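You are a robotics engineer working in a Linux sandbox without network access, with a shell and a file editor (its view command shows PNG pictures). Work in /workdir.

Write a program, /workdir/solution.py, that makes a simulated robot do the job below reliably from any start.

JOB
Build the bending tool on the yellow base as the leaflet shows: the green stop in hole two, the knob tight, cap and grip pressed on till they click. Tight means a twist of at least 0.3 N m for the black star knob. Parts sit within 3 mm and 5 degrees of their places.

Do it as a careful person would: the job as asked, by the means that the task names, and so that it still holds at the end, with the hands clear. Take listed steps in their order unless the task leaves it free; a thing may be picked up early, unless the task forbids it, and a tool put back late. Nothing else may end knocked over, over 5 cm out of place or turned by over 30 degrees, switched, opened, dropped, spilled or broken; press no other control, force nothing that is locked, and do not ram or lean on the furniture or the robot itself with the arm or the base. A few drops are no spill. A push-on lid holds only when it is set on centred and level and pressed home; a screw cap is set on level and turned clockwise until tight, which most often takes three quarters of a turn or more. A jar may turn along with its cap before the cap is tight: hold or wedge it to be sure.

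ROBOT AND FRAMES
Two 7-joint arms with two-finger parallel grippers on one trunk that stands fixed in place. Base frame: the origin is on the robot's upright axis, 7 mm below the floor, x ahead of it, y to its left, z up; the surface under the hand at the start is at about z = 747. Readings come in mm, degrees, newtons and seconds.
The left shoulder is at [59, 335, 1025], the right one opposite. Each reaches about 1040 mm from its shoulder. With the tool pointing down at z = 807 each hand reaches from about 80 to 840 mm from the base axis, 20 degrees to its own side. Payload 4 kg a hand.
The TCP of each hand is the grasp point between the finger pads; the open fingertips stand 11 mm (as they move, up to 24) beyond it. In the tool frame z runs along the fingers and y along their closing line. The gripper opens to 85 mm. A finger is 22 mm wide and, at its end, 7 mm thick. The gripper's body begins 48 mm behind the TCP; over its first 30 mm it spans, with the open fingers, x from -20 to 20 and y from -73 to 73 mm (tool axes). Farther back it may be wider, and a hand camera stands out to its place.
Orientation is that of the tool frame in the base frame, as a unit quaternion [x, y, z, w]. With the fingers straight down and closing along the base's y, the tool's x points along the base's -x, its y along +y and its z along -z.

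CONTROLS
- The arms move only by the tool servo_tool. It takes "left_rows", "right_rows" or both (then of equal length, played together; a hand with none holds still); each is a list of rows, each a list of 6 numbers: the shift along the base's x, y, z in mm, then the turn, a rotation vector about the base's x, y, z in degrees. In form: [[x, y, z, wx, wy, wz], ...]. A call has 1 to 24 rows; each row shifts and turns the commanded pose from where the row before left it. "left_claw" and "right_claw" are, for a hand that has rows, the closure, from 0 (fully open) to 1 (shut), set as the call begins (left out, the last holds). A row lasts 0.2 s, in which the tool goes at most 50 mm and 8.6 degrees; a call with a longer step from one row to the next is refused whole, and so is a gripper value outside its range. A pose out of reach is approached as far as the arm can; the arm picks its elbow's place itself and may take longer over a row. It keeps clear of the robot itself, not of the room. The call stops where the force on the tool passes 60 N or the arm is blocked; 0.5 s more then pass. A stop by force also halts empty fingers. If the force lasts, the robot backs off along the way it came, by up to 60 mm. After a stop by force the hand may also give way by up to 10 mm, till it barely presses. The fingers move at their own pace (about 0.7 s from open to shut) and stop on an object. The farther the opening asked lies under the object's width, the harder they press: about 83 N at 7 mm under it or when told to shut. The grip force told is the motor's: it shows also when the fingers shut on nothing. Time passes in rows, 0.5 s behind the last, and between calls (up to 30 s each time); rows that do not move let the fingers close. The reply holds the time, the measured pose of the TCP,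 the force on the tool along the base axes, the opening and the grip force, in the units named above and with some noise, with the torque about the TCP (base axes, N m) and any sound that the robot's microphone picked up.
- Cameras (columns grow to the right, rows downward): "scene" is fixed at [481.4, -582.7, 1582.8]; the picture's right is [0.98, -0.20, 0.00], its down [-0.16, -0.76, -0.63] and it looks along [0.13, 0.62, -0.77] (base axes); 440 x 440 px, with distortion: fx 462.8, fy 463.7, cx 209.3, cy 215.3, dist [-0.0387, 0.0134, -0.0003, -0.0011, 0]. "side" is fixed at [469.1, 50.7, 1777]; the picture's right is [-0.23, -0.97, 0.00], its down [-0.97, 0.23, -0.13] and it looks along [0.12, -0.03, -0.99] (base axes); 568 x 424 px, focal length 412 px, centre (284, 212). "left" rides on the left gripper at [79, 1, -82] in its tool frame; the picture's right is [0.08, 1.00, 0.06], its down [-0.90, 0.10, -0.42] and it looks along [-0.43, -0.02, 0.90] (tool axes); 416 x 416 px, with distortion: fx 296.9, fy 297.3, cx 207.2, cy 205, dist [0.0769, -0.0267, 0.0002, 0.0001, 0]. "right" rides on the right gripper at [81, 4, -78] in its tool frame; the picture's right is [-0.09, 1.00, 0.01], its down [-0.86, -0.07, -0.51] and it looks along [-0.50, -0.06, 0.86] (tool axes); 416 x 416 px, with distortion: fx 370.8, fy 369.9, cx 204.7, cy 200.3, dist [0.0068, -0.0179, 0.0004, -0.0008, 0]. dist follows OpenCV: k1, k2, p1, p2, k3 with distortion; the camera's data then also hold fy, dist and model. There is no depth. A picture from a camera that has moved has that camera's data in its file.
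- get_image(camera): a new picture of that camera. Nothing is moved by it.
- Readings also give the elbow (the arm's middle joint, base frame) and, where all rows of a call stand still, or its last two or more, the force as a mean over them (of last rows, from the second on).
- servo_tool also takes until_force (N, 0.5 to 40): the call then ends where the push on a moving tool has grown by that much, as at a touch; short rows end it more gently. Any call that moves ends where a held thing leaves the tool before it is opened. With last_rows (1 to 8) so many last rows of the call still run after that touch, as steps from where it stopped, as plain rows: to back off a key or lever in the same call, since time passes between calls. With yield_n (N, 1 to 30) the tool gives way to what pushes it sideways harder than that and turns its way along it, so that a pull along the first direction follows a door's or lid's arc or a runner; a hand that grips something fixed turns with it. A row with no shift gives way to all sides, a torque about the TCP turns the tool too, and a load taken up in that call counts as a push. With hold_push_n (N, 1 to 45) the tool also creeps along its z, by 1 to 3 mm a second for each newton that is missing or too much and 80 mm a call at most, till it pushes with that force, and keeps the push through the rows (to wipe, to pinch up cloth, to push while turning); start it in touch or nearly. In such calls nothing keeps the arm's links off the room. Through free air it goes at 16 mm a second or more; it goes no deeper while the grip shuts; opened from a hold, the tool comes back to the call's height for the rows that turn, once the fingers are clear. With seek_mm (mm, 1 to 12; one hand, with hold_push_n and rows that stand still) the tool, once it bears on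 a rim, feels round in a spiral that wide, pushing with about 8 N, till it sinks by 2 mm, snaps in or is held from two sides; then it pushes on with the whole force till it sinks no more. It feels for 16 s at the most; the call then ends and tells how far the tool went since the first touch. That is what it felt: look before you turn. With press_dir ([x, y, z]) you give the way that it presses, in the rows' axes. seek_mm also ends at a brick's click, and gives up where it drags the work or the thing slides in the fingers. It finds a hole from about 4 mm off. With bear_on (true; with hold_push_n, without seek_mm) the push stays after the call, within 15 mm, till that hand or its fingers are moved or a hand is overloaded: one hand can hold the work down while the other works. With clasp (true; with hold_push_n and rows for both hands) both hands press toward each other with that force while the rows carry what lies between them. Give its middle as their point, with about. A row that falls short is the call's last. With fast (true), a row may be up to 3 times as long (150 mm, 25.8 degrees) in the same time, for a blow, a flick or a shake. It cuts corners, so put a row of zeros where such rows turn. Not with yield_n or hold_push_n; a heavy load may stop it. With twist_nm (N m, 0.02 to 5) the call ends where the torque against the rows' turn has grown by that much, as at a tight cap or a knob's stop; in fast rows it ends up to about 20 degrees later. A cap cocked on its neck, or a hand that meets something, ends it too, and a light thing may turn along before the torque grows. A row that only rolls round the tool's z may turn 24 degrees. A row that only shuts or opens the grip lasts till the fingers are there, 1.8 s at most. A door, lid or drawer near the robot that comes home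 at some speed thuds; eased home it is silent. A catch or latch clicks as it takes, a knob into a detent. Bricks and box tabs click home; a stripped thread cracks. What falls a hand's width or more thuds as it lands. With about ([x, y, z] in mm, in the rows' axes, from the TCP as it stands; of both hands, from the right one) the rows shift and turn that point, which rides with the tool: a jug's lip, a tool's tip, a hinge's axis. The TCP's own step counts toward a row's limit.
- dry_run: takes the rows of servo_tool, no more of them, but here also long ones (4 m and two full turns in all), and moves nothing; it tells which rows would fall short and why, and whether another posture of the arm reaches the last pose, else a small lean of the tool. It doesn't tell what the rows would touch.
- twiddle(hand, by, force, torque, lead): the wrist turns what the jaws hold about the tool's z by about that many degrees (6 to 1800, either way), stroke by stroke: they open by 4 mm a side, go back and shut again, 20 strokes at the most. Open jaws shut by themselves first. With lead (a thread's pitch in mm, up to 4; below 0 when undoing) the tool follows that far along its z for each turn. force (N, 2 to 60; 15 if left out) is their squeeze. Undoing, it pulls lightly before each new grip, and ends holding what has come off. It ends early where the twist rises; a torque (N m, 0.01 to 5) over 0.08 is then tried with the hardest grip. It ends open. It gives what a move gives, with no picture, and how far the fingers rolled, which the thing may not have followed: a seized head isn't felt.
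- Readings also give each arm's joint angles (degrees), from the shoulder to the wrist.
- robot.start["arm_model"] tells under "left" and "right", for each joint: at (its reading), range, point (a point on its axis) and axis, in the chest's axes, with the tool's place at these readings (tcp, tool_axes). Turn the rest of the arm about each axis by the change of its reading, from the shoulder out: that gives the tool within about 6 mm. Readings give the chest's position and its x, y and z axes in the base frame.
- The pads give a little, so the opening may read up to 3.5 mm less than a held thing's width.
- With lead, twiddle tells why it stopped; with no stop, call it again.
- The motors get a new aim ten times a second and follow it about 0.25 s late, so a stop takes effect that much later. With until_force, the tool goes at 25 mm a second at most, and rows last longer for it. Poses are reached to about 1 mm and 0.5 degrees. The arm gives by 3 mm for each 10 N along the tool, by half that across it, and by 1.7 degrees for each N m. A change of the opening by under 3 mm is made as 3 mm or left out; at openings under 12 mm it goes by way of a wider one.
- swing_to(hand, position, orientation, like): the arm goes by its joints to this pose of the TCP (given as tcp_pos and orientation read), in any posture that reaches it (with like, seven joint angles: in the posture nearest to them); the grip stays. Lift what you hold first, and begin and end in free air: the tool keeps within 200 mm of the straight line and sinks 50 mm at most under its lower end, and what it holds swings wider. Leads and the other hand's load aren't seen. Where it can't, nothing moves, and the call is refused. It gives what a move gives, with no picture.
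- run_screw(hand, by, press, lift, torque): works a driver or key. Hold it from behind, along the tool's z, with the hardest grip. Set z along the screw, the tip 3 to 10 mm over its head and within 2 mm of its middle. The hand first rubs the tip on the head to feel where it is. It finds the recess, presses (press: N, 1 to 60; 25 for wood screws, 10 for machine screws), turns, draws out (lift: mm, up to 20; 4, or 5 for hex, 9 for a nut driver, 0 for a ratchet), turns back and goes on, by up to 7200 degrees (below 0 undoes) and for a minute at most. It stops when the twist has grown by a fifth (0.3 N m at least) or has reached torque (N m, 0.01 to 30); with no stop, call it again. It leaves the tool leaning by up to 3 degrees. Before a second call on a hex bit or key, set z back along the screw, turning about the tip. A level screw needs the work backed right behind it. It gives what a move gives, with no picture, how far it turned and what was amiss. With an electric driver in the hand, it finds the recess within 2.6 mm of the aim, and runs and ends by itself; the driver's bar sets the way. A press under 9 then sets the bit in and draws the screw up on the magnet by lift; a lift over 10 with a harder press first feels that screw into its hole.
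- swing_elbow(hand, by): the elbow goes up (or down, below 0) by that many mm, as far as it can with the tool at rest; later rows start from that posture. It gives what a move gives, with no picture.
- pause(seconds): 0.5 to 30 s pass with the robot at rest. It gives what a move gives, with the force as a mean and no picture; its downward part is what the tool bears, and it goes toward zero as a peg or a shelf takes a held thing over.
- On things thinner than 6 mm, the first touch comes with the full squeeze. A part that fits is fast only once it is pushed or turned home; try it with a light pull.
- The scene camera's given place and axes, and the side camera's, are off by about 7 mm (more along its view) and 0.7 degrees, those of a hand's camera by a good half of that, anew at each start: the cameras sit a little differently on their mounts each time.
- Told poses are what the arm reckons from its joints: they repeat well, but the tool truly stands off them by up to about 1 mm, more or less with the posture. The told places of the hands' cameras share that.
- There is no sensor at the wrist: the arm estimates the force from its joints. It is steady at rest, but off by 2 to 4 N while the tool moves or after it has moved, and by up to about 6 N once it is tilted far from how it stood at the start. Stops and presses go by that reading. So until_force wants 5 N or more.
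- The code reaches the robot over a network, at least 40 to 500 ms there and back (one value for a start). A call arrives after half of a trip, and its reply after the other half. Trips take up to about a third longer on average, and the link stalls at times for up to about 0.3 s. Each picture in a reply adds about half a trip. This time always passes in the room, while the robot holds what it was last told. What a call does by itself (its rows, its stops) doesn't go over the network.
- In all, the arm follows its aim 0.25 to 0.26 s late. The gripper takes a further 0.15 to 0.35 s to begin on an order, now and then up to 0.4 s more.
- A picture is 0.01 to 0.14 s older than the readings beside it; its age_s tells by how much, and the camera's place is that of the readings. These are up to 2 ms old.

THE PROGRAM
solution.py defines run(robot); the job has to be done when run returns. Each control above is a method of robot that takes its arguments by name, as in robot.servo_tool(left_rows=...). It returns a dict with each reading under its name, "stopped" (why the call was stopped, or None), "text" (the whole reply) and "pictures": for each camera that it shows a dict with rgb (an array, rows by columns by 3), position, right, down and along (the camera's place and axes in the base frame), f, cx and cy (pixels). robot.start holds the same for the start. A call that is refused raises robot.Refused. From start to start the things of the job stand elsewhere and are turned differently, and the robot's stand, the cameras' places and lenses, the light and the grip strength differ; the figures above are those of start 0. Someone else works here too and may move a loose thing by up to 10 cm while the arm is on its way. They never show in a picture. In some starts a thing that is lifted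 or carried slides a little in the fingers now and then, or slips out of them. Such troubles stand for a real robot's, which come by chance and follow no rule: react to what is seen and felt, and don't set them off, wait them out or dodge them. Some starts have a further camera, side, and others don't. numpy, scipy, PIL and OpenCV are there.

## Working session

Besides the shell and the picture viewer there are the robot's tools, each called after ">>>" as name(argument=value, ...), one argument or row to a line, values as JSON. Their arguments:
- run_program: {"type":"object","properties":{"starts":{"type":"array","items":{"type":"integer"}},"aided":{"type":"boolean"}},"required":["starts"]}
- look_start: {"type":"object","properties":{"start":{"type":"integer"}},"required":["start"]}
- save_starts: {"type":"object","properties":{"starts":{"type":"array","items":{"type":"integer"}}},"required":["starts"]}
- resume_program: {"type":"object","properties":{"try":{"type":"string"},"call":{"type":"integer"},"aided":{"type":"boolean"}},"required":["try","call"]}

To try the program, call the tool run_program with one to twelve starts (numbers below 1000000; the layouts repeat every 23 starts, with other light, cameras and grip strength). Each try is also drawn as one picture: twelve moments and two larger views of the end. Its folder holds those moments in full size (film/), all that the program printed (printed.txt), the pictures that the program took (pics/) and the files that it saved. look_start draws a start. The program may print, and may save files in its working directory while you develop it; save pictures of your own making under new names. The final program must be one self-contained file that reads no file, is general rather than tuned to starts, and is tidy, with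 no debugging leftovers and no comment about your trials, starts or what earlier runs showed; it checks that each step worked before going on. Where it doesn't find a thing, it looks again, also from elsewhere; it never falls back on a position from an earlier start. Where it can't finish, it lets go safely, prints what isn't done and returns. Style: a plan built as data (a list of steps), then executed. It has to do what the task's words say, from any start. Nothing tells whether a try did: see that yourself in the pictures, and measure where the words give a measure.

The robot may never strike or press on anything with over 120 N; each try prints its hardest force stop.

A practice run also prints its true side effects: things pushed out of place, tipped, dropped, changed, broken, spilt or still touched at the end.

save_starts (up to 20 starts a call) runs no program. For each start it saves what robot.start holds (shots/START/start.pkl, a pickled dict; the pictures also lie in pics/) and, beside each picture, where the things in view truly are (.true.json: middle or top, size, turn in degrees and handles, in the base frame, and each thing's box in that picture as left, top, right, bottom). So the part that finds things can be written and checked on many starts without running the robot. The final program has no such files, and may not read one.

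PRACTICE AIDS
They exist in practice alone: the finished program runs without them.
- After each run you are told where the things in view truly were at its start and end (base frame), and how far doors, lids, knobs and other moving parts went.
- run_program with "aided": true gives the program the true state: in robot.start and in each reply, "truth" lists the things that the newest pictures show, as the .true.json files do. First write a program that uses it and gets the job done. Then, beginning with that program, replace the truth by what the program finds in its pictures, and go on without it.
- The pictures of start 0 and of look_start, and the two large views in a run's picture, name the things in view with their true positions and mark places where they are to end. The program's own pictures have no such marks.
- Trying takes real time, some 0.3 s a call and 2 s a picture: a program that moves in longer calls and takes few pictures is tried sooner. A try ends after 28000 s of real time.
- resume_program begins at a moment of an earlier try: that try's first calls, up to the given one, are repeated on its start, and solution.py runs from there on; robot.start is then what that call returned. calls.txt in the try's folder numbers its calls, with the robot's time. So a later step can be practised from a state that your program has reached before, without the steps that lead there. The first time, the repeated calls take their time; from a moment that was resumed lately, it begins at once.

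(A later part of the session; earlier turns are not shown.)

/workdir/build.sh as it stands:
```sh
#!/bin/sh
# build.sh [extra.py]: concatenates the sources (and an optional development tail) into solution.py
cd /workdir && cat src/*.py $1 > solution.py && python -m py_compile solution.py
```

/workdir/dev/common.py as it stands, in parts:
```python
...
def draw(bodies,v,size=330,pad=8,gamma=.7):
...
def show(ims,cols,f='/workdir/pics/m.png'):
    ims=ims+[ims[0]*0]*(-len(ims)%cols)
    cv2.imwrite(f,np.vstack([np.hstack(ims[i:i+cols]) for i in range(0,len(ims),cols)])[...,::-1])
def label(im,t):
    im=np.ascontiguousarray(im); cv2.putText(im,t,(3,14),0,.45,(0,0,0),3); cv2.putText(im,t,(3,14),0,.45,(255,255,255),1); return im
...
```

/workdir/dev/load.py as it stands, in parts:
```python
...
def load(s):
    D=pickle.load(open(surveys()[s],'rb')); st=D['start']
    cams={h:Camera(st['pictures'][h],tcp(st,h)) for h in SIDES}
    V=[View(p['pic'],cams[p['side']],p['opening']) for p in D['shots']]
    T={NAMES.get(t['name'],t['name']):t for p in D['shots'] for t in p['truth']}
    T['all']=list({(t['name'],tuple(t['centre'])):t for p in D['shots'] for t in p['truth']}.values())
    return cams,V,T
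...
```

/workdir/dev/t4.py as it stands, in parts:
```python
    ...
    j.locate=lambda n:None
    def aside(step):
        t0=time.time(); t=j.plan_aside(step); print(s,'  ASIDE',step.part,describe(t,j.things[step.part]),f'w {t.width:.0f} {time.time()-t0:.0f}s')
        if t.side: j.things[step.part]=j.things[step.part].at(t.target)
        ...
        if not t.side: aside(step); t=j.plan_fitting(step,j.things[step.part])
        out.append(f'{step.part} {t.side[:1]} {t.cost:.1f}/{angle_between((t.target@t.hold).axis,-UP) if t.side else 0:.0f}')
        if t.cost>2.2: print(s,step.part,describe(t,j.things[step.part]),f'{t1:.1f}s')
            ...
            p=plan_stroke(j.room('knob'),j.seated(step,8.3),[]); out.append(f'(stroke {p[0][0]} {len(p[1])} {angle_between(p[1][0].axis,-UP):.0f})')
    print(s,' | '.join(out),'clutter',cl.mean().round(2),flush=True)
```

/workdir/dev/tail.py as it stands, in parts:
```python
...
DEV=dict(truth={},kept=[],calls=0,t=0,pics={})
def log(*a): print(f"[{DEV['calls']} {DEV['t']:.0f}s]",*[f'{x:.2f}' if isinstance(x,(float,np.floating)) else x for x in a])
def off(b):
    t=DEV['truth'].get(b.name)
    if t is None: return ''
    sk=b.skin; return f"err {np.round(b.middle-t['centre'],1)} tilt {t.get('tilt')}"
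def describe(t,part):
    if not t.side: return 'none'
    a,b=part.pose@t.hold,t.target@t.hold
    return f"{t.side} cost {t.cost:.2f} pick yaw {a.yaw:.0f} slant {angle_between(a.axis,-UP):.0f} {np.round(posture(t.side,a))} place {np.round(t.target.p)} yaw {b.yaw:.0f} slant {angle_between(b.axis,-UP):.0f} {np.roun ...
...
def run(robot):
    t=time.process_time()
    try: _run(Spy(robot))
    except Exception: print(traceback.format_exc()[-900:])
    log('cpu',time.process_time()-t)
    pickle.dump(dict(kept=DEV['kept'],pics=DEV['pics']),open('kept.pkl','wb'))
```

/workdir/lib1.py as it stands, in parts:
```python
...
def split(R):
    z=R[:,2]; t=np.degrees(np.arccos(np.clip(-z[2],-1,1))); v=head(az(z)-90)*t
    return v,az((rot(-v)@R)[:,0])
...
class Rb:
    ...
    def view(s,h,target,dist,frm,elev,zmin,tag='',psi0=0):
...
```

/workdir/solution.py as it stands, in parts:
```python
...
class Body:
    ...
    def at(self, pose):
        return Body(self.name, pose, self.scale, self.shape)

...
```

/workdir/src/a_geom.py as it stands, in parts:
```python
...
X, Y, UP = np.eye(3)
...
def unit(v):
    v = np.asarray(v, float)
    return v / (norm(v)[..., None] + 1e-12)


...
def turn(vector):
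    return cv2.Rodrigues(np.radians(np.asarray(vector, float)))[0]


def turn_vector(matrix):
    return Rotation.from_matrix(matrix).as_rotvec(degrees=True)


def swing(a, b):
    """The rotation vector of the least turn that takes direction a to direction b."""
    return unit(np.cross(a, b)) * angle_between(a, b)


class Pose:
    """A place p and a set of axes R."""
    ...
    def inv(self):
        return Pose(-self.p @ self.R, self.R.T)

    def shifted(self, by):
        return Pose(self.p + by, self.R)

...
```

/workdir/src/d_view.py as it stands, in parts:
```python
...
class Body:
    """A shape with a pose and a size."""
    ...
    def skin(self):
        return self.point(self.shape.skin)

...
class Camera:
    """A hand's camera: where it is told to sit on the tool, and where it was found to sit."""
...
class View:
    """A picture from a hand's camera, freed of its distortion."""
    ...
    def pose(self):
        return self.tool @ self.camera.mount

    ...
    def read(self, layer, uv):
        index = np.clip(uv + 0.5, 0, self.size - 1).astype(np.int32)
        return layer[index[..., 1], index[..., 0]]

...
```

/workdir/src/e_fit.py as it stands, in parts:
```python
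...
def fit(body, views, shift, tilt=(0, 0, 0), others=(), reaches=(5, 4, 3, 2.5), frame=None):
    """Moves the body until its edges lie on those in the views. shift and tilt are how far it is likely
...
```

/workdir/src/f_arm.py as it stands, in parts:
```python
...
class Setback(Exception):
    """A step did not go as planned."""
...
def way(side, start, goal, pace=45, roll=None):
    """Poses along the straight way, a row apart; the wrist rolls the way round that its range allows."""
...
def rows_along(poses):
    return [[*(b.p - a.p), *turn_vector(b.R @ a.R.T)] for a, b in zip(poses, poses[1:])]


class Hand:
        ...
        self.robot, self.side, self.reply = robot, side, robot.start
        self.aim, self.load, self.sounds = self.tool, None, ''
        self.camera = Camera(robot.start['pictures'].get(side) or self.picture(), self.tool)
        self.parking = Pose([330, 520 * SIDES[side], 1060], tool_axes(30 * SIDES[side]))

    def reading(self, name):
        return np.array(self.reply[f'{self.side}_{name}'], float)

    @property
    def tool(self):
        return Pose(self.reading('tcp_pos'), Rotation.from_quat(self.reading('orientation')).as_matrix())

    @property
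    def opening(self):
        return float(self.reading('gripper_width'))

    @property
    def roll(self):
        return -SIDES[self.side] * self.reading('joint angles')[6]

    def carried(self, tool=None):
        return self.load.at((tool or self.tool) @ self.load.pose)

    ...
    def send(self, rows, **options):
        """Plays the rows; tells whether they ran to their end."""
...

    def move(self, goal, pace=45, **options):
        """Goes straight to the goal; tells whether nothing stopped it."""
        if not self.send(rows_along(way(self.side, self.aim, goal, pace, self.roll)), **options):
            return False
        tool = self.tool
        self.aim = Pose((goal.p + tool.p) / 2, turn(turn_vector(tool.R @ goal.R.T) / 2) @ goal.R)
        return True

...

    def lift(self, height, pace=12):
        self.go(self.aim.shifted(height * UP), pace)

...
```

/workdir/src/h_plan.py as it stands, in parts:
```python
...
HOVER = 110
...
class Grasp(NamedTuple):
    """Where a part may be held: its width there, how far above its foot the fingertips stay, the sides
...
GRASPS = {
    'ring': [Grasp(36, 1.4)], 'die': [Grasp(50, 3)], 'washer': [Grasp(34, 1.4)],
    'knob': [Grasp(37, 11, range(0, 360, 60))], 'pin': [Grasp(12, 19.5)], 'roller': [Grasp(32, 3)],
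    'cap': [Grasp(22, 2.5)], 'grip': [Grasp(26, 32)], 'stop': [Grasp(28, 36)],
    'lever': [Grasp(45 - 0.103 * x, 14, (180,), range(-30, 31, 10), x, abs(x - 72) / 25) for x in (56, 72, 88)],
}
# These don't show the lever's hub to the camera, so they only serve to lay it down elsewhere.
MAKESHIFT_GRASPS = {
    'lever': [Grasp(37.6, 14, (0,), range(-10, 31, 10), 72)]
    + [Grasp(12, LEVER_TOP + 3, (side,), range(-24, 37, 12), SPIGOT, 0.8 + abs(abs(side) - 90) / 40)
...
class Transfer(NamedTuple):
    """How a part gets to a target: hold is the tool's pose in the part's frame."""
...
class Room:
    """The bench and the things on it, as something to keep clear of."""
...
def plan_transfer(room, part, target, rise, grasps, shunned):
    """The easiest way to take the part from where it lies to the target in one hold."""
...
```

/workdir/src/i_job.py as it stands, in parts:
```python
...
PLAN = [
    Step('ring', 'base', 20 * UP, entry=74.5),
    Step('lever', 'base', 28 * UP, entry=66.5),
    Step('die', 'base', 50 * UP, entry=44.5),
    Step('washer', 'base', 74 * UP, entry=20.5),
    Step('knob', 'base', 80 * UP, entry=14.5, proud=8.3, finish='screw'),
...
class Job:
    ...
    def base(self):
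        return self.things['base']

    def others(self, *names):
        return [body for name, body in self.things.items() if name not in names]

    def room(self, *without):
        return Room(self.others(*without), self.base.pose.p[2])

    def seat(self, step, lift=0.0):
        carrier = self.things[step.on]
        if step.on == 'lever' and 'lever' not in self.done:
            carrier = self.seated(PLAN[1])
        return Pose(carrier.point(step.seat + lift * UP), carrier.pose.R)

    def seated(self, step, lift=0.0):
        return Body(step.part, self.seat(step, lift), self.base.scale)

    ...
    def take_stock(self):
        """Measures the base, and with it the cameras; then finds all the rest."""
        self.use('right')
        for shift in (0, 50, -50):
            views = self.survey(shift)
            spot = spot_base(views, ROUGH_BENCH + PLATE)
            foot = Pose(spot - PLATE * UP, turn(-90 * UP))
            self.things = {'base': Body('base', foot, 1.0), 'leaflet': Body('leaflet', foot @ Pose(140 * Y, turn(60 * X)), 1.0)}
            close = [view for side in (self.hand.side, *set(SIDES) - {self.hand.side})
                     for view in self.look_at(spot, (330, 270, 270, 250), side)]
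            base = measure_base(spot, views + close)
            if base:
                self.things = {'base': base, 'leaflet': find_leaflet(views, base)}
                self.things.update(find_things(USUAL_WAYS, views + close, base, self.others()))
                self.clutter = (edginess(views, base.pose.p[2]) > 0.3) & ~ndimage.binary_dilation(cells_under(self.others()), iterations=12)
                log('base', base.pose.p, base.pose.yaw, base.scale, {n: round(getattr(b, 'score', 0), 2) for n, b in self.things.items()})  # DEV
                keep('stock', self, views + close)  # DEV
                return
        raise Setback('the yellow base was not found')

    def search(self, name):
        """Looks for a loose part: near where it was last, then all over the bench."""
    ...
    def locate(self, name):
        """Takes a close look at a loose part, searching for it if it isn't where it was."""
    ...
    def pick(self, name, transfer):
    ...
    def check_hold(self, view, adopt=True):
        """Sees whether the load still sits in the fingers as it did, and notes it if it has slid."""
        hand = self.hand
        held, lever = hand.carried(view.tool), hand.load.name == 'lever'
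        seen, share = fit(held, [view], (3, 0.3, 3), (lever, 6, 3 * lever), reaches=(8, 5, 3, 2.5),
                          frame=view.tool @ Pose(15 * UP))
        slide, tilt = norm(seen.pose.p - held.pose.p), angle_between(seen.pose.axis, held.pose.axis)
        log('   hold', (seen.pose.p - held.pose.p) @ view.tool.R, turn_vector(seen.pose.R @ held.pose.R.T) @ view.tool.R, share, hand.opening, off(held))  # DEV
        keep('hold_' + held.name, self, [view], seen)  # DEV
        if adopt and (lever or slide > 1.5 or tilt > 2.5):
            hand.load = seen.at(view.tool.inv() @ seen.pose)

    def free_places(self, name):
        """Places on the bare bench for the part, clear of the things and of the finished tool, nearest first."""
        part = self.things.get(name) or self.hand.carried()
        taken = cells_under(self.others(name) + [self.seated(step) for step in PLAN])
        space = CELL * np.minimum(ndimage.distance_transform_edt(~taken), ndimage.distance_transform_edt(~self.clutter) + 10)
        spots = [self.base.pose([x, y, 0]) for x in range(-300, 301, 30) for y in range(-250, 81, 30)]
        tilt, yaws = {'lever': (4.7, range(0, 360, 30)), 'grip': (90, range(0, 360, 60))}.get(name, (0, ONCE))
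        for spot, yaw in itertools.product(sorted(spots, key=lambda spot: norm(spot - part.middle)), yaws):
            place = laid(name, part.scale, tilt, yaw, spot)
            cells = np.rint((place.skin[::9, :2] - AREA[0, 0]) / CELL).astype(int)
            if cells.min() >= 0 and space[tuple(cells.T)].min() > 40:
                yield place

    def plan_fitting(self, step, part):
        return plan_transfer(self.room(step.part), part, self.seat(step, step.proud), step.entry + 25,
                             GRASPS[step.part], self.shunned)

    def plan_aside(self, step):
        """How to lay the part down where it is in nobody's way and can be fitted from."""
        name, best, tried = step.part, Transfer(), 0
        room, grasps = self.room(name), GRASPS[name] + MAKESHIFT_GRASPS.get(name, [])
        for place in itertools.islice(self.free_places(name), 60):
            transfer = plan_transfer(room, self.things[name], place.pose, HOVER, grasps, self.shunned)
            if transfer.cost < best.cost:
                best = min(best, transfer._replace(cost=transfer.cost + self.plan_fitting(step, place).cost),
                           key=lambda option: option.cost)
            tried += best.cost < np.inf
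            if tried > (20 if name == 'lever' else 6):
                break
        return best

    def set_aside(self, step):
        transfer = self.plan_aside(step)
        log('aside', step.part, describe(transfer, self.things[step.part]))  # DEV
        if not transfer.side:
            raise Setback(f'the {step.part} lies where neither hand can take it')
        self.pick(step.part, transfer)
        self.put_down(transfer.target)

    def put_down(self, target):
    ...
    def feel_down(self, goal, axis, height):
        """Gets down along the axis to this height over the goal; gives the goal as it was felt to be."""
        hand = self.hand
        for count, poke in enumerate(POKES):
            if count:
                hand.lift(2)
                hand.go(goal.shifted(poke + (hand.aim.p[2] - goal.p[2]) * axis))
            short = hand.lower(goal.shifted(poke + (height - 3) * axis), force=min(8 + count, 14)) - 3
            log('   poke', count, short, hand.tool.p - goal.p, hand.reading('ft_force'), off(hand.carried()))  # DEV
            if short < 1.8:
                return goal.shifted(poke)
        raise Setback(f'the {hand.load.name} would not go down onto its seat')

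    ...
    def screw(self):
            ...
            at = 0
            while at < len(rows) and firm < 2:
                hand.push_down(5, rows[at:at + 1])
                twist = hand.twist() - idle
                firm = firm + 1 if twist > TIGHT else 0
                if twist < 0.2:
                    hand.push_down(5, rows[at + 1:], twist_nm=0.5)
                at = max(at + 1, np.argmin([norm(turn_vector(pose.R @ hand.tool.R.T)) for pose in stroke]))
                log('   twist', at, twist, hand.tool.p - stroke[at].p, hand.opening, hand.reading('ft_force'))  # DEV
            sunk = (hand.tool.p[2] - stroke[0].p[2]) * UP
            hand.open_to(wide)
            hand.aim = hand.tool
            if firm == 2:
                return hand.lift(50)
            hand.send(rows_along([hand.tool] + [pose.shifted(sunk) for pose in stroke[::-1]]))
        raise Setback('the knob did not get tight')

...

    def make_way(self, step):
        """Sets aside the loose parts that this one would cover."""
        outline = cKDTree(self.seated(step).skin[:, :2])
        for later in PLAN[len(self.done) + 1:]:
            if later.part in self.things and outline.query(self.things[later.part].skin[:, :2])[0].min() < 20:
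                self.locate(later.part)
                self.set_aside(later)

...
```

```bash
cd /workdir && python - <<'EOF'
p='src/h_plan.py'; s=open(p).read()
s=s.replace('''# These don't show the lever's hub to the camera, so they only serve to lay it down elsewhere.
MAKESHIFT_GRASPS = {
''','''# These don't do for fitting a part; they serve to lay it down elsewhere.
MAKESHIFT_GRASPS = {
    'grip': [Grasp(26, 25, (0, 180), [sign * lean for lean in range(66, 115, 12) for sign in (1, -1)])],
''')
open(p,'w').write(s)
p='src/i_job.py'; s=open(p).read()
s=s.replace('''        return plan_transfer(self.room(step.part), part, self.seat(step, step.proud), step.entry + 25,
                             GRASPS[step.part], self.shunned)
''','''        """How to take the part to its seat once the steps before this one are done."""
        earlier = list(itertools.takewhile(lambda other: other is not step, PLAN))
        bodies = self.others(step.part, *(other.part for other in earlier)) + [self.seated(other) for other in earlier]
        return plan_transfer(Room(bodies, self.base.pose.p[2]), part, self.seat(step, step.proud), step.entry + 25,
                             GRASPS[step.part], self.shunned)
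''')
s=s.replace('''        for place in itertools.islice(self.free_places(name), 60):
''','''        if not plan_transfer(room, self.things[name], self.things[name].pose, HOVER, grasps, self.shunned).side:
            return best
        for place in itertools.islice(self.free_places(name), 150):
''')
s=s.replace("if tried > (20 if name == 'lever' else 6):","if tried > (24 if name in MAKESHIFT_GRASPS else 4):")
s=s.replace("if cells.min() >= 0 and space","if self.base.pose.inv()(place.skin)[:, 1].min() > -290 and cells.min() >= 0 and space")
s=s.replace('''    def set_aside(self, step):
        transfer = self.plan_aside(step)
        log('aside', step.part, describe(transfer, self.things[step.part]))  # DEV
        if not transfer.side:
            raise Setback(f'the {step.part} lies where neither hand can take it')
        self.pick(step.part, transfer)
        self.put_down(transfer.target)
''','''    def set_aside(self, step, needed=False):
        """Lays the part down elsewhere, if that is needed or makes fitting it much easier."""
        direct = np.inf if needed else self.plan_fitting(step, self.things[step.part]).cost
        transfer = self.plan_aside(step) if direct > 2.2 else Transfer()
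        if transfer.cost + 0.8 < direct:
            log('aside', step.part, direct, describe(transfer, self.things[step.part]))  # DEV
            self.pick(step.part, transfer)
            self.put_down(transfer.target)
            self.locate(step.part)
        elif needed:
            raise Setback(f'the {step.part} is in the way and cannot be set aside')
''')
s=s[:s.index("    def make_way")]+'''    def make_way(self):
        """Sets aside the loose parts that the lever would meet or shut in."""
        outline = cKDTree(self.seated(PLAN[1]).skin[:, :2])
        for later in PLAN[2:]:
            gap = outline.query(self.things[later.part].skin[:, :2])[0].min() if later.part in self.things else np.inf
            if gap < 100:
                self.locate(later.part)
                self.set_aside(later, needed=gap < 8)

    def carry_out(self, step):
        if step.part == 'lever':
            self.make_way()
        self.locate(step.part)
        self.set_aside(step)
        transfer = self.plan_fitting(step, self.things[step.part])
'''+s[s.index("        if not transfer.side:\n            raise Setback(f'neither hand can take the"):]
open(p,'w').write(s)
p='dev/t4.py'; s=open(p).read()
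a=s.index("    def aside"); b=s.index("        out.append(f'{step.part}")
s=s[:a]+'''    def pick(n,t): j.things[n]=j.things[n].at(t.target)
    j.pick=pick; j.put_down=lambda t:None; out=[]; t00=time.time()
    for step in PLAN:
        if step.part=='lever': j.make_way()
        j.set_aside(step); t0=time.time(); t=j.plan_fitting(step,j.things[step.part]); t1=time.time()-t0
'''+s[b:].replace("'clutter',cl.mean().round(2)","f'{time.time()-t00:.0f}s'")
open(p,'w').write(s)
EOF
export OMP_NUM_THREADS=1; (python dev/t4.py 1 2 4 5 6 7 > /tmp/a.txt 2>&1) & python dev/t4.py 8 9 10 11 12 13 14 > /tmp/b.txt 2>&1; wait; cat /tmp/a.txt /tmp/b.txt; ./build.sh dev/tail.py
```

```text
1 ring l 1.3/36 | lever r 0.4/10 | die l 0.1/0 | washer l 0.1/0 | knob l 0.1/0 | (stroke l 31 0) | pin l 0.3/12 | roller r 0.3/12 | cap r 0.3/12 | grip r 2.1/48 | stop l 0.1/0 8s
[0 0s] aside grip inf left cost 2.00 pick yaw -98 slant 0 [646.  17.  62. -51.] place [435. -97. 752.] yaw -60 slant 0 [541.  21.  46.   4.]
2 ring l 1.2/36 | lever r 0.2/0 | die l 0.1/0 | washer l 0.1/0 | knob l 0.2/12 | (stroke l 21 0) | pin l 0.2/0 | roller l 0.2/0 | cap r 0.2/0 | grip r 1.9/48 | stop l 0.1/0 44s
[0 0s] aside grip inf left cost 1.77 pick yaw -71 slant 0 [560.  20.  49. -29.] place [574. -46. 752.] yaw -60 slant 0 [611.  18.  56. -13.]
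4 ring l 1.3/36 | lever l 1.7/30 | die l 0.1/0 | washer l 0.1/0 | knob l 0.0/0 | (stroke l 21 0) | pin l 0.1/0 | roller l 0.1/0 | cap r 0.5/12 | grip r 1.7/48 | stop l 0.6/12 36s
[0 0s] aside die inf right cost 0.29 pick yaw -43 slant 0 [633.  18.  60. -75.] place [ 575. -216.  739.] yaw -15 slant 0 [531.  22.  45. -45.]
[0 0s] aside lever inf right cost 3.02 pick yaw 164 slant 25 [707.  34.  59. 131.] place [555. 149. 741.] yaw 93 slant 22 [594.  32.  72.  16.]
5 ring r 1.2/36 | lever r 0.2/0 | die r 0.2/12 | washer r 0.2/12 | knob r 0.4/12 | (stroke l 31 0) | pin r 0.2/12 | roller l 0.3/12 | cap r 0.3/12 | grip l 1.6/48 | stop l 0.1/0 11s
[0 0s] aside knob inf right cost 0.22 pick yaw -42 slant 0 [651.  17.  64. -70.] place [ 701. -223.  740.] yaw 60 slant 0 [654.  17.  64.  41.]
[0 0s] aside lever inf right cost 2.20 pick yaw 4 slant 25 [642.  36.  40. -39.] place [ 447. -139.  741.] yaw 58 slant 24 [491.  17.  29.  75.]
6 ring l 1.3/36 | lever r 0.5/10 | die l 0.1/0 | washer l 0.1/0 | knob r 0.1/12 | (stroke l 21 0) | pin l 0.2/0 | roller r 0.2/0 | cap l 0.4/12 | grip l 1.7/48 | stop l 0.3/12 9s
[0 0s] aside cap inf right cost 0.20 pick yaw 70 slant 0 [579.  19.  52.  45.] place [ 557. -217.  744.] yaw -30 slant 0 [515.  22.  44. -61.]
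[0 0s] aside lever inf right cost 2.10 pick yaw -3 slant 25 [633.  34.  39. -35.] place [537. 315. 745.] yaw -32 slant 24 [ 596.   48.   59. -124.]
7 ring l 1.2/36 | lever r 0.2/10 | die r 0.2/0 | washer l 0.3/12 | knob r 0.2/12 | (stroke r 21 0) | pin r 0.1/0 | roller r 0.1/0 | cap r 0.2/0 | grip r 2.1/60 | stop l 0.2/12 11s
[0 0s] aside grip inf right cost 2.41 pick yaw 46 slant 0 [617.  18.  58.  28.] place [ 601. -353.  755.] yaw 120 slant 0 [528.  21.  45. 102.]
[0 0s] aside pin 2.83 left cost 0.84 pick yaw -17 slant 24 [682.  16.  45.  -1.] place [582. -23. 743.] yaw -0 slant 24 [534.  57.  37.  86.]
8 ring l 1.2/36 | lever r 1.3/20 | die l 0.5/24 | washer r 0.2/12 | knob r 0.2/0 | (stroke r 21 0) | pin r 0.2/0 | roller r 0.3/12 | cap r 0.1/0 | grip r 2.1/48 | stop r 0.2/0 21s
9 ring l 1.4/36 | lever r 0.6/20 | die l 0.1/0 | washer l 0.1/0 | knob l 0.1/0 | (stroke l 21 0) | pin l 0.1/0 | roller l 0.2/0 | cap l 0.1/0 | grip l 1.9/48 | stop l 0.1/0 6s
10 ring l 1.7/36 | lever l 1.1/30 | die l 0.3/0 | washer l 0.2/12 | knob l 0.2/12 | (stroke l 31 0) | pin l 0.4/12 | roller l 0.3/12 | cap r 0.7/24 | grip r 1.9/48 | stop l 0.2/0 6s
[0 0s] aside roller inf right cost 0.20 pick yaw -11 slant 0 [635.  18.  59. -35.] place [ 687. -311.  731.] yaw 45 slant 0 [630.  18.  59.  32.]
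[0 0s] aside grip inf right cost 1.90 pick yaw -81 slant 0 [685.  16.  69. -97.] place [ 596. -270.  744.] yaw -0 slant 0 [507.  23.  41. -27.]
11 lever left cost 2.20 pick yaw 86 slant 30 [715.  15.  70.  93.] place [623. -18. 759.] yaw 98 slant 30 [614.  16.  39. 112.] 0.0s
11 ring l 1.3/36 | lever l 2.2/30 | die r 0.1/0 | washer l 0.2/0 | knob r 0.1/0 | (stroke l 31 0) | pin r 0.2/12 | roller r 0.1/0 | cap r 0.1/0 | grip l 1.6/48 | stop l 0.1/0 33s
[0 0s] aside knob inf right cost 0.11 pick yaw -21 slant 0 [568.  20.  51. -47.] place [ 588. -342.  739.] yaw 0 slant 0 [532.  21.  46. -16.]
12 ring l 1.3/36 | lever r 1.1/10 | die r 0.1/0 | washer r 0.2/12 | knob r 0.0/0 | (stroke r 21 0) | pin r 0.5/24 | roller r 0.2/0 | cap r 0.3/0 | grip l 1.9/48 | stop l 0.2/12 8s
[0 0s] aside grip inf right cost 1.91 pick yaw 103 slant 0 [589.  19.  54.  80.] place [ 647. -267.  762.] yaw -0 slant 0 [560.  20.  50. -22.]
13 ring l 1.2/36 | lever r 1.6/10 | die r 0.2/0 | washer l 0.2/12 | knob l 0.5/24 | (stroke r 31 0) | pin l 0.5/12 | roller r 0.1/0 | cap r 0.6/12 | grip l 1.8/48 | stop l 0.2/0 23s
[0 0s] aside grip inf right cost 2.04 pick yaw 104 slant 12 [632.  31.  63.  67.] place [ 587. -278.  746.] yaw -0 slant 12 [563.  16.  59. -18.]
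14 ring l 1.3/36 | lever r 0.9/20 | die r 0.1/0 | washer l 0.2/12 | knob l 0.1/12 | (stroke r 21 0) | pin l 0.4/12 | roller r 0.2/0 | cap r 0.2/12 | grip l 1.6/48 | stop l 0.1/0 21s
```

>>> run_program(
  starts=[1],
  aided=true,
)

```text
start 1: the program ran to its end; ended at 588 s after 343 calls; force stops 0; side effects: bn washer is still touched; bn die is still touched; picture: runs/018_start1/film.png
truly, at the start (base frame, mm): bar stop middle [462.0, 138.0, 770.0], turned -176.0 degrees; thrust ring middle [706.0, 329.0, 748.0], turned -73.0 degrees; bending lever middle [676.0, -126.0, 761.0], turned -160.0 degrees; forming die middle [597.0, 422.0, 748.0], turned 53.0 degrees; thick washer middle [540.0, 277.0, 747.0], turned 122.0 degrees; roller pin middle [729.0, 214.0, 759.0], turned 115.0 degrees; steel roller middle [515.0, 57.0, 746.0], turned -178.0 degrees; black star knob middle [490.0, -104.0, 748.0], turned -87.0 degrees; pin cap middle [749.0, -267.0, 743.0], turned 88.0 degrees; lever grip middle [556.0, -54.0, 749.0], turned 104.0 degrees; plain baluster middle [691.0, -368.0, 827.0], turned -96.0 degrees; twisted baluster middle [749.0, -373.0, 827.0], turned -96.0 degrees; plain baluster middle [807.0, -379.0, 827.0], turned -96.0 degrees; pin holder middle [623.0, 303.0, 744.0], turned -73.0 degrees; bar stand middle [749.0, -373.0, 751.0], turned -96.0 degrees
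truly, at the end (base frame, mm): bar stop middle [462.0, 138.0, 770.0], turned -176.0 degrees; thrust ring middle [651.0, 54.0, 760.0], turned 133.0 degrees; bending lever middle [666.0, -27.0, 793.0], turned -79.0 degrees; forming die middle [651.0, 54.0, 797.0], turned -42.0 degrees; thick washer middle [651.0, 53.0, 813.0], turned 97.0 degrees; roller pin middle [729.0, 214.0, 759.0], turned 115.0 degrees; steel roller middle [515.0, 57.0, 746.0], turned -178.0 degrees; black star knob middle [490.0, -104.0, 748.0], turned -87.0 degrees; pin cap middle [749.0, -267.0, 743.0], turned 88.0 degrees; lever grip middle [556.0, -54.0, 749.0], turned 104.0 degrees; lever rest middle [745.0, 10.0, 745.0], turned -129.0 degrees; pin holder middle [623.0, 303.0, 744.0], turned -73.0 degrees; bending tool leaflet middle [946.0, 59.0, 869.0], turned -76.0 degrees; plain baluster middle [691.0, -368.0, 827.0], turned -96.0 degrees; twisted baluster middle [749.0, -373.0, 827.0], turned -96.0 degrees; bar stand middle [749.0, -373.0, 751.0], turned -96.0 degrees
3] err [  2.4  -0.5 -22.7] tilt 2
[298 536s]    poke 11 2.79 [0.87 0.02 2.79] [ 1.2  3.6 44.7] err [  2.3  -0.5 -22.7] tilt 2
[301 540s] !! stopped stopped in row 3 (left hand): the arm was blocked (hand on something outside); the commanded pose is now the measured one
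[301 540s]    poke 12 3.09 [ 0.87 -0.18  3.09] [-0.8  1.8  2.2] err [  2.2  -0.6 -22.5] tilt 2
[304 544s]    poke 13 3.09 [0.97 0.02 3.09] [-6.1  5.1  7.4] err [  2.2  -0.5 -22.5] tilt 2
[307 547s]    poke 14 2.79 [ 0.97 -0.08  2.79] [-9.2  8.4 13.2] err [  2.3  -0.5 -22.8] tilt 2
[310 550s]    poke 15 2.59 [1.17 0.02 2.59] [-15.4   9.5  17.9] err [  2.4  -0.4 -23. ] tilt 2
[313 554s]    poke 16 2.59 [1.17 0.22 2.59] [-18.1   8.3  22.5] err [  2.4  -0.3 -23. ] tilt 2
[316 557s]    poke 17 2.59 [1.17 0.42 2.59] [-18.7   4.7  26.8] err [  2.5  -0.2 -23. ] tilt 2
[319 560s]    poke 18 2.59 [1.07 0.32 2.59] [-14.9   1.7  29. ] err [  2.4  -0.3 -23. ] tilt 2
[322 564s]    poke 19 2.59 [1.17 0.32 2.59] [-8.9 -1.2 30.8] err [  2.5  -0.3 -23. ] tilt 2
[325 567s]    poke 20 2.59 [0.97 0.52 2.59] [-3.4 -3.4 34. ] err [  2.5  -0.1 -22.9] tilt 2
[328 571s]    poke 21 2.89 [1.17 0.52 2.89] [ 3.5 -4.  36.6] err [  2.7  -0.  -22.6] tilt 2
[331 574s] !! stopped stopped in row 3 (left hand): the arm was blocked (hand on something outside); the commanded pose is now the measured one
[331 574s]    poke 22 3.19 [ 0.97 -0.38  3.19] [-0.5  1.   0.5] err [  2.4  -0.9 -22.3] tilt 2
[334 578s]    poke 23 3.09 [ 0.37 -0.28  3.09] [-1.6  3.4  7.5] err [  1.7  -0.7 -22.5] tilt 2
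[337 582s]    poke 24 2.69 [ 0.67 -0.48  2.69] [-2.5  7.9 12.9] err [  2.   -0.9 -22.9] tilt 2
[340 585s]    poke 25 2.69 [ 0.87 -0.38  2.69] [-9.6 14.1 19.9] err [  2.1  -0.8 -22.9] tilt 2
[343 588s]    poke 26 2.59 [ 1.07 -0.28  2.59] [-13.5  16.8  24.3] err [  2.3  -0.8 -23. ] tilt 2
Traceback (most recent call last):
  File "solution.py", line 1468, in run
    try: _run(Spy(robot))
         ~~~~^^^^^^^^^^^^
  File "solution.py", line 1423, in run
    job.carry_out(step)
    ~~~~~~~~~~~~~^^^^^^
  File "solution.py", line 1409, in carry_out
    self.insert(step, transfer.target)
    ~~~~~~~~~~~^^^^^^^^^^^^^^^^^^^^^^^
  File "solution.py", line 1314, in insert
    self.feel_down(goal, target.axis, 0)
    ~~~~~~~~~~~~~~^^^^^^^^^^^^^^^^^^^^^^
  File "solution.py", line 1328, in feel_down
    raise Setback(f'the {hand.load.name} would not go down onto its seat')
<run_path>.Setback: the washer would not go down onto its seat

[343 588s] cpu 37.56
```

```bash
cd /workdir && head -85 runs/018_start1/printed.txt | cut -c1-230; cat > dev/kept.py <<'EOF'
exec(open('/workdir/dev/common.py').read())
def body(t): return t and Body(t[0],Pose(t[1],t[2]),t[3])
def kept(run):
    D=pickle.load(open(glob.glob(f'/workdir/runs/{run}/kept.pkl')[0],'rb'))
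    for k in D['kept']: k['pics']=D['pics']
    return D['kept']
def views_of(k):
    cams={}
    for s,c in k['cams'].items():
        cam=cams[s]=Camera.__new__(Camera); cam.told=Pose(c[0],c[1]); cam.mount=Pose(c[2],c[3]); cam.casts=[c[4]]*50
    return [View(dict(k['pics'][n],rgb=cv2.imdecode(k['pics'][n]['png'],1)),cams[s],o) for n,s,o in k['views']]
def things_of(k): return {t[0]:body(t) for t in k['things']}
EOF
cat > dev/see.py <<'EOF'
# see.py run regex [pad|full] [size] [cols]: overlays for the kept views whose tag matches
exec(open('/workdir/dev/kept.py').read())
import re
a=sys.argv+[None]*4; ims=[]
for run in a[1].split(','):
  for k in kept(run):
    if re.search(a[2],f"{k['tag']}@{k['call']}"):
        for v in views_of(k):
            b=body(k['body']); ims.append(label(draw([b] if b else list(things_of(k).values()),v,int(a[4] or 300),None if a[3]=='full' or not b else int(a[3] or 25)),f"{run[-2:]} {k['tag']}@{k['call']}"))
show(ims,int(a[5] or 6))
EOF
python dev/see.py 018_start1 'shut|hold|seated' 40 260 7
```

```text
[88 145s] base [651.24  53.71 736.11] -78.41 0.99 {'base': 0, 'leaflet': 0, 'cap': np.float64(0.77), 'lever': np.float64(0.76), 'stop': np.float64(0.75), 'rest': np.float64(0.72), 'die': np.float64(0.69), 'grip': np.float64(0.68),
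[96 190s] locate ring [706.42 328.5  743.74] [-0.61 -0.32 -0.36] 0.73 [0.82] err [ 0.4 -0.5 -0.3] tilt 0
[96 190s] fit ring left cost 1.29 pick yaw -124 slant 36 [567.  68.  54. -60.] place [651.  54. 756.] yaw 87 slant 36 [611.  27.  51.  78.]
[101 199s]    track 45 [-0.67  0.81  0.  ] 0.01 0.68
[104 203s]    track 15 [0.45 0.36 0.  ] -0.03 0.61
[108 209s]    shut 1.21 35.20 35.66 97.9 [-0.04  0.54  0.  ] 0.57
[108 209s]    load-plan [0.57 0.05 0.31] [-0.   -0.06  0.08]
[108 209s]    hold [ 2.47 -0.14 -3.8 ] [ 0.   0.7 -0. ] 0.73 35.20 err [ 0.2  1.2 -0.3] tilt 0
[112 214s]    hold [ 2.07 -0.08 -3.21] [-0.    0.69  0.  ] 0.70 34.80 err [0.3 0.8 0.4] tilt 0
[116 223s]    hold [-1.34 -0.02  2.4 ] [ 0.   -1.62 -0.  ] 0.74 34.50 err [1.2 2.4 1.9] tilt 1
[116 223s]    sight [0.17 0.54 0.33] 0.68 0.82
[119 227s]    hold [-0.14 -0.02  0.22] [-0.    0.05  0.  ] 0.72 34.50 err [ 0.5 -0.5  0.5] tilt 1
[119 227s]    sight [0.24 0.77 0.26] 0.69 0.90
[122 238s]    poke 0 0.61 [-0.05 -0.17  0.61] [-0.7 -2.5  0.8] err [ -0.6  -0.8 -81.2] tilt 1
[132 256s] seated ring [ 0.23  0.36 -0.7 ] 0.00 0.67 err [ 0.5  0.1 -0.8] tilt 0
[139 267s] locate roller [514.42  56.55 735.78] [-0.47  0.07  0.08] 0.65 [0.71] err [-0.6 -0.4 -0.3] tilt 0
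[146 278s] locate grip [564.7  -88.93 748.99] [-0.42  0.06 -0.39] 0.78 [0.73] err [-0.  -0.4 -0. ] tilt 90
[158 305s] locate lever [755.87 -97.76 737.68] [ 0.29 -0.01 -0.14] 0.80 [0.8] err [ 0.4 -0.6  0.4] tilt 5
[158 305s] fit lever right cost 0.36 pick yaw 20 slant 15 [584.  26.  38. -17.] place [651.  54. 764.] yaw 102 slant 10 [677.   6.  68.  75.]
[163 316s]    track 45 [-0.11  0.2   0.  ] 0.08 0.71
[166 320s]    track 15 [-0.17  0.2   0.  ] 0.01 0.69
[170 327s]    shut 0.03 37.50 37.23 95.7 [0.03 0.01 0.  ] 0.69
[170 327s]    load-plan [-0.75  0.03  0.76] [ 0.03 -0.4   0.06]
[170 327s]    hold [ 0.03 -0.02 -0.81] [-0.12 -0.08 -0.05] 0.74 37.50 err [ 0.2 -0.3  0.4] tilt 5
[174 333s]    hold [-0.01 -0.01 -0.83] [ 0.13 -0.23  0.05] 0.77 37.50 err [ 0.8 -0.6  0.3] tilt 5
[177 338s]    hold [0.14 0.01 0.25] [ 0.07 -0.29  0.07] 0.73 37.50 err [ 0.  -0.5  1.9] tilt 1
[177 338s]    sight [0.35 0.11 0.37] 0.74 0.92
[180 342s]    hold [-0.11 -0.01 -0.04] [-0.07  0.09 -0.03] 0.76 37.50 err [0.6 0.1 1.8] tilt 1
[180 342s]    sight [ 0.25 -0.09  0.34] 0.72 0.90
[183 354s]    poke 0 -0.18 [-0.07 -0.27 -0.18] [-3.9 -0.7  0.8] err [ -0.   -0.2 -72.3] tilt 1
[192 370s]    lever 0.38 0.72
[192 370s] seated lever [0.03 0.35 0.35] 1.61 0.74 err [ 0.5 -0.2 -0.1] tilt 1
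[200 386s] locate die [597.48 421.95 735.92] [-0.78 -0.13  0.05] 0.67 [0.71] err [ 0.5 -0.1 -0.2] tilt 0
[200 386s] fit die left cost 0.14 pick yaw 59 slant 0 [547.  21.  47.  65.] place [651.  54. 786.] yaw -33 slant 0 [662.  16.  69.   0.]
[205 398s]    track 45 [0.19 0.32 0.  ] 0.64 0.71
[208 402s]    track 15 [ 0.43 -0.07  0.  ] 0.51 0.64
[212 408s]    shut 0.11 48.80 49.53 93.9 [-0.01 -0.28  0.  ] 0.51
[212 408s]    load-plan [-0.66 -0.1   0.37] [ 0.02 -0.17 -0.11]
[212 408s]    hold [-0.07  0.08 -0.25] [-0.   -1.02 -0.  ] 0.61 48.80 err [ 0.1 -0.1  0. ] tilt 0
[216 413s]    hold [-0.08  0.08 -0.27] [-0.   -0.96 -0.  ] 0.64 48.80 err [ 0.3 -0.4  0.2] tilt 0
[219 419s]    hold [-0.16  0.07 -0.2 ] [-0.   -1.17 -0.  ] 0.58 48.80 err [ 0.1 -0.2  0.3] tilt 0
[219 419s]    sight [-0.21  0.11 -0.06] 0.71 1.00
[222 424s]    hold [-0.11  0.08 -0.24] [-0.   -1.11 -0.  ] 0.59 48.80 err [ 0.3 -0.5  0.1] tilt 0
[222 424s]    sight [-0.47  0.06 -0.03] 0.70 0.98
[225 432s]    poke 0 0.83 [0.29 0.24 0.83] [-1.1  0.4  3.9] err [  1.    1.  -50.7] tilt 0
[234 446s]    lever 0.35 0.74
[234 446s] seated die [ 0.03 -0.15 -0.02] 0.00 0.70 err [ 0.3 -0.4 -0.5] tilt 1
[241 458s] locate washer [540.48 276.96 743.5 ] [-0.34  0.15 -0.38] 0.75 [0.83] err [ 0.5 -0.  -0.5] tilt 0
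[241 458s] fit washer left cost 0.14 pick yaw 22 slant 0 [488.  24.  40.  49.] place [651.  54. 809.] yaw -3 slant 0 [666.  16.  72.  30.]
[246 468s]    track 45 [-0.15 -0.15  0.  ] 0.28 0.76
[249 472s]    track 15 [-0.05 -0.09  0.  ] 0.33 0.75
[253 478s]    shut -0.50 33.20 33.68 97.3 [ 0.39 -0.2   0.  ] 0.70
[253 478s]    load-plan [-0.67 -0.17 -0.59] [ 0.09 -0.14  0.2 ]
[253 478s]    hold [ 0.44  0.12 -0.83] [-0.   -0.45  0.  ] 0.77 33.20 err [ 0.7 -0.5 -0.5] tilt 1
[257 483s]    hold [ 0.3   0.13 -0.66] [-0.   -0.07 -0.  ] 0.60 33.20 err [ 0.2 -0.6 -0.8] tilt 1
[260 487s]    hold [ 1.73  0.11 -2.71] [-0.    2.19  0.  ] 0.65 33.20 err [ 0.2  0.1 -0. ] tilt 1
[260 487s]    sight [0.11 0.24 0.12] 0.70 0.93
[263 491s]    hold [ 0.17  0.02 -0.14] [-0.   -0.01  0.  ] 0.66 33.20 err [ 1.6 -0.3  2.4] tilt 2
[263 491s]    sight [ 0.02 -0.21  0.06] 0.72 0.90
[265 497s]    poke 0 3.09 [0.77 0.32 3.09] [-0.3 -0.2  1. ] err [  2.   -0.2 -22.5] tilt 2
[268 502s]    poke 1 3.29 [ 0.67 -0.08  3.29] [-0.4  1.   0. ] err [  2.   -0.5 -22.3] tilt 2
[271 505s]    poke 2 2.79 [0.37 0.22 2.79] [-2.1  1.3  7.8] err [  1.7  -0.2 -22.8] tilt 2
[274 509s]    poke 3 2.69 [-0.03  0.32  2.69] [-1.4  1.4 11.6] err [  1.4  -0.2 -22.8] tilt 2
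[277 512s]    poke 4 2.69 [0.07 0.12 2.69] [-3.   3.6 16.9] err [  1.4  -0.3 -22.9] tilt 2
[280 516s]    poke 5 2.69 [0.37 0.02 2.69] [-5.4  5.5 21.4] err [  1.7  -0.4 -22.9] tilt 2
[283 519s]    poke 6 2.69 [ 0.67 -0.08  2.69] [-11.5   7.8  28.9] err [  1.9  -0.6 -22.9] tilt 2
[286 522s]    poke 7 2.89 [ 1.07 -0.08  2.89] [-12.5   6.3  32.1] err [  2.3  -0.6 -22.7] tilt 2
[289 526s]    poke 8 2.89 [1.07 0.12 2.89] [-11.1   4.3  35.2] err [  2.4  -0.5 -22.7] tilt 2
[292 529s]    poke 9 2.89 [1.07 0.12 2.89] [-8.7  1.8 37. ] err [  2.5  -0.5 -22.7] tilt 2
[295 533s]    poke 10 2.79 [0.97 0.02 2.79] [-2.5  1.4 40.3] err [  2.4  -0.5 -22.7] tilt 2
[298 536s]    poke 11 2.79 [0.87 0.02 2.79] [ 1.2  3.6 44.7] err [  2.3  -0.5 -22.7] tilt 2
[301 540s] !! stopped stopped in row 3 (left hand): the arm was blocked (hand on something outside); the commanded pose is now the measured one
[301 540s]    poke 12 3.09 [ 0.87 -0.18  3.09] [-0.8  1.8  2.2] err [  2.2  -0.6 -22.5] tilt 2
[304 544s]    poke 13 3.09 [0.97 0.02 3.09] [-6.1  5.1  7.4] err [  2.2  -0.5 -22.5] tilt 2
[307 547s]    poke 14 2.79 [ 0.97 -0.08  2.79] [-9.2  8.4 13.2] err [  2.3  -0.5 -22.8] tilt 2
[310 550s]    poke 15 2.59 [1.17 0.02 2.59] [-15.4   9.5  17.9] err [  2.4  -0.4 -23. ] tilt 2
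[313 554s]    poke 16 2.59 [1.17 0.22 2.59] [-18.1   8.3  22.5] err [  2.4  -0.3 -23. ] tilt 2
[316 557s]    poke 17 2.59 [1.17 0.42 2.59] [-18.7   4.7  26.8] err [  2.5  -0.2 -23. ] tilt 2
[319 560s]    poke 18 2.59 [1.07 0.32 2.59] [-14.9   1.7  29. ] err [  2.4  -0.3 -23. ] tilt 2
[322 564s]    poke 19 2.59 [1.17 0.32 2.59] [-8.9 -1.2 30.8] err [  2.5  -0.3 -23. ] tilt 2
[325 567s]    poke 20 2.59 [0.97 0.52 2.59] [-3.4 -3.4 34. ] err [  2.5  -0.1 -22.9] tilt 2
[328 571s]    poke 21 2.89 [1.17 0.52 2.89] [ 3.5 -4.  36.6] err [  2.7  -0.  -22.6] tilt 2
[331 574s] !! stopped stopped in row 3 (left hand): the arm was blocked (hand on something outside); the commanded pose is now the measured one
[331 574s]    poke 22 3.19 [ 0.97 -0.38  3.19] [-0.5  1.   0.5] err [  2.4  -0.9 -22.3] tilt 2
[334 578s]    poke 23 3.09 [ 0.37 -0.28  3.09] [-1.6  3.4  7.5] err [  1.7  -0.7 -22.5] tilt 2
```

View /workdir/pics/m.png

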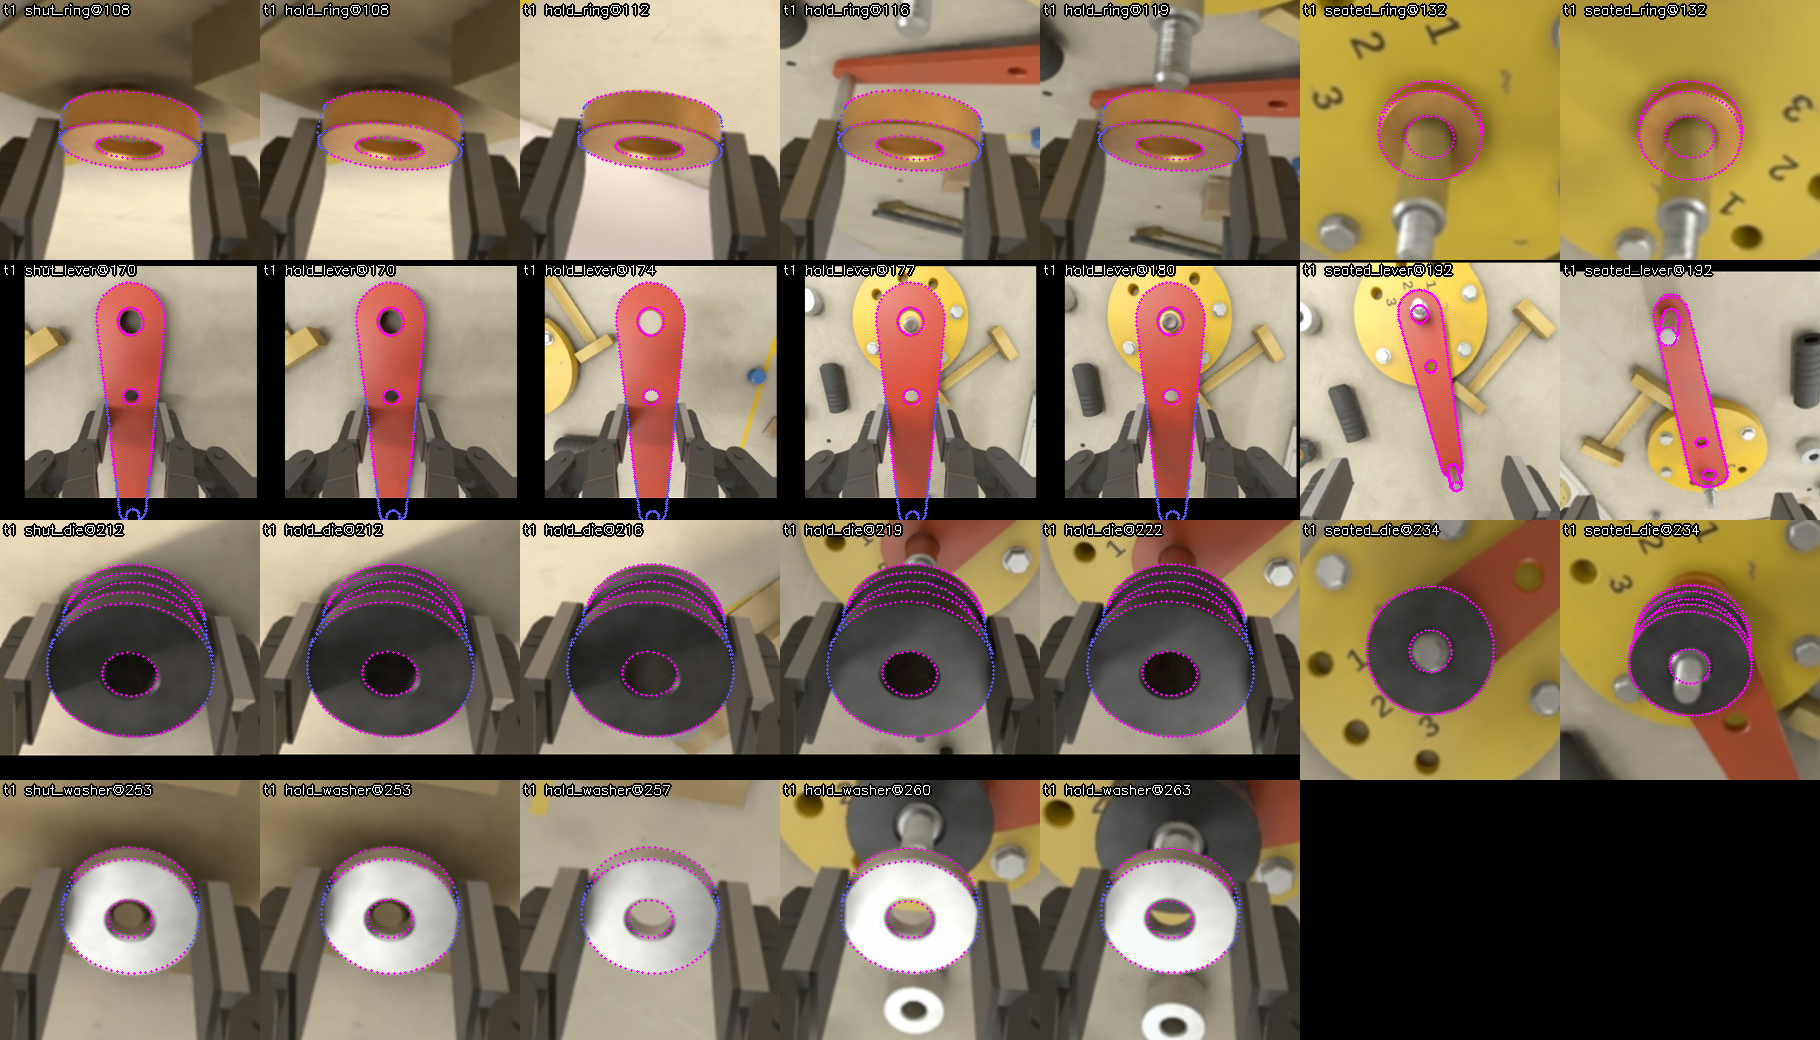

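```bash
cd /workdir && python - <<'EOF'
p='src/f_arm.py'; s=open(p).read()
a=s.index("    def move(self"); b=s.index("    def lift(self")
s=s[:a]+'''    def move(self, goal, pace, **options):
        """Goes straight to the goal; tells whether nothing stopped it."""
        start, line = self.aim, unit(goal.p - self.aim.p)
        ended = self.send(rows_along(way(self.side, start, goal, pace, self.roll)), **options)
        if ended:
            self.aim = goal
        elif self.touched:
            self.aim = Pose(start.p + line * (line @ (self.tool.p - start.p)), self.tool.R)
        else:
            raise Setback(f"the {self.side} hand was stopped ({self.reply['stopped'] or 'out of reach'})")
        return ended

    def go(self, goal, pace=45, **options):
        """Moves through free air, and learns how far the arm sags from its aim."""
        if not self.move(goal, pace, **options):
            raise Setback(f'the {self.side} hand touched something')
        tool = self.tool
        self.aim = Pose((goal.p + tool.p) / 2, turn(turn_vector(tool.R @ goal.R.T) / 2) @ goal.R)

    def lower(self, goal, force=8):
        """Goes down to the goal or until it touches, and eases off; gives how far above the goal it got."""
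        self.move(goal, 2, until_force=force)
        reached = self.tool.p[2]
        if reached > self.aim.p[2] + 1:
            self.move(self.aim.shifted((reached - self.aim.p[2]) * UP), 10)
        return reached - goal.p[2]

'''+s[b:]
s=s.replace('''    def carried(self''','''    @property
    def touched(self):
        return 'as much as was asked' in (self.reply['stopped'] or '')

    def carried(self''')
open(p,'w').write(s)
p='src/i_job.py'; s=open(p).read()
s=s.replace('''                hand.lift(2)
                hand.go(goal.shifted(poke + (hand.aim.p[2] - goal.p[2]) * axis))
''','''                hand.move(hand.aim.shifted(2 * UP), 10)
                hand.move(goal.shifted(poke + (hand.aim.p[2] - goal.p[2]) * axis), 10)
''')
s=s.replace('''        seen, share = fit(held, [view], (3, 0.3, 3), (lever, 6, 3 * lever), reaches=(8, 5, 3, 2.5),
                          frame=view.tool @ Pose(15 * UP))
''','''        sightline = Pose(15 * UP, turn(swing(UP, 15 * UP - hand.camera.mount.p)))
        seen, share = fit(held, [view], (3, 0.3, 0), (0, 6, 3 * lever), reaches=(8, 5, 3, 2.5), frame=view.tool @ sightline)
''').replace("(lever or slide > 1.5 or tilt > 2.5)","(slide > 1.2 or tilt > 3)")
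open(p,'w').write(s)
p='src/i_job.py'; s=open(p).read()
s=s.replace("{n: round(getattr(b, 'score', 0), 2) for n, b in self.things.items()}","*[f\"{n} {getattr(b, 'score', 0):.2f}\" for n, b in self.things.items()]").replace(", hand.reading('ft_force'), off(hand.carried()))",", hand.reading('ft_force'))")
open(p,'w').write(s)
p='dev/tail.py'; s=open(p).read()
s=s.replace("def log(*a): print(","LOG=open('log.txt','w') if __name__!='__main__' else None\ndef log(*a): print(").replace("else x for x in a])","else x for x in a],file=LOG,flush=True)")
s=s.replace("except Exception: print(traceback.format_exc()[-900:])","except Exception: log(traceback.format_exc()); print(traceback.format_exc()[-150:])")
open(p,'w').write(s)
EOF
./build.sh dev/tail.py
```

```text
(no output)
```

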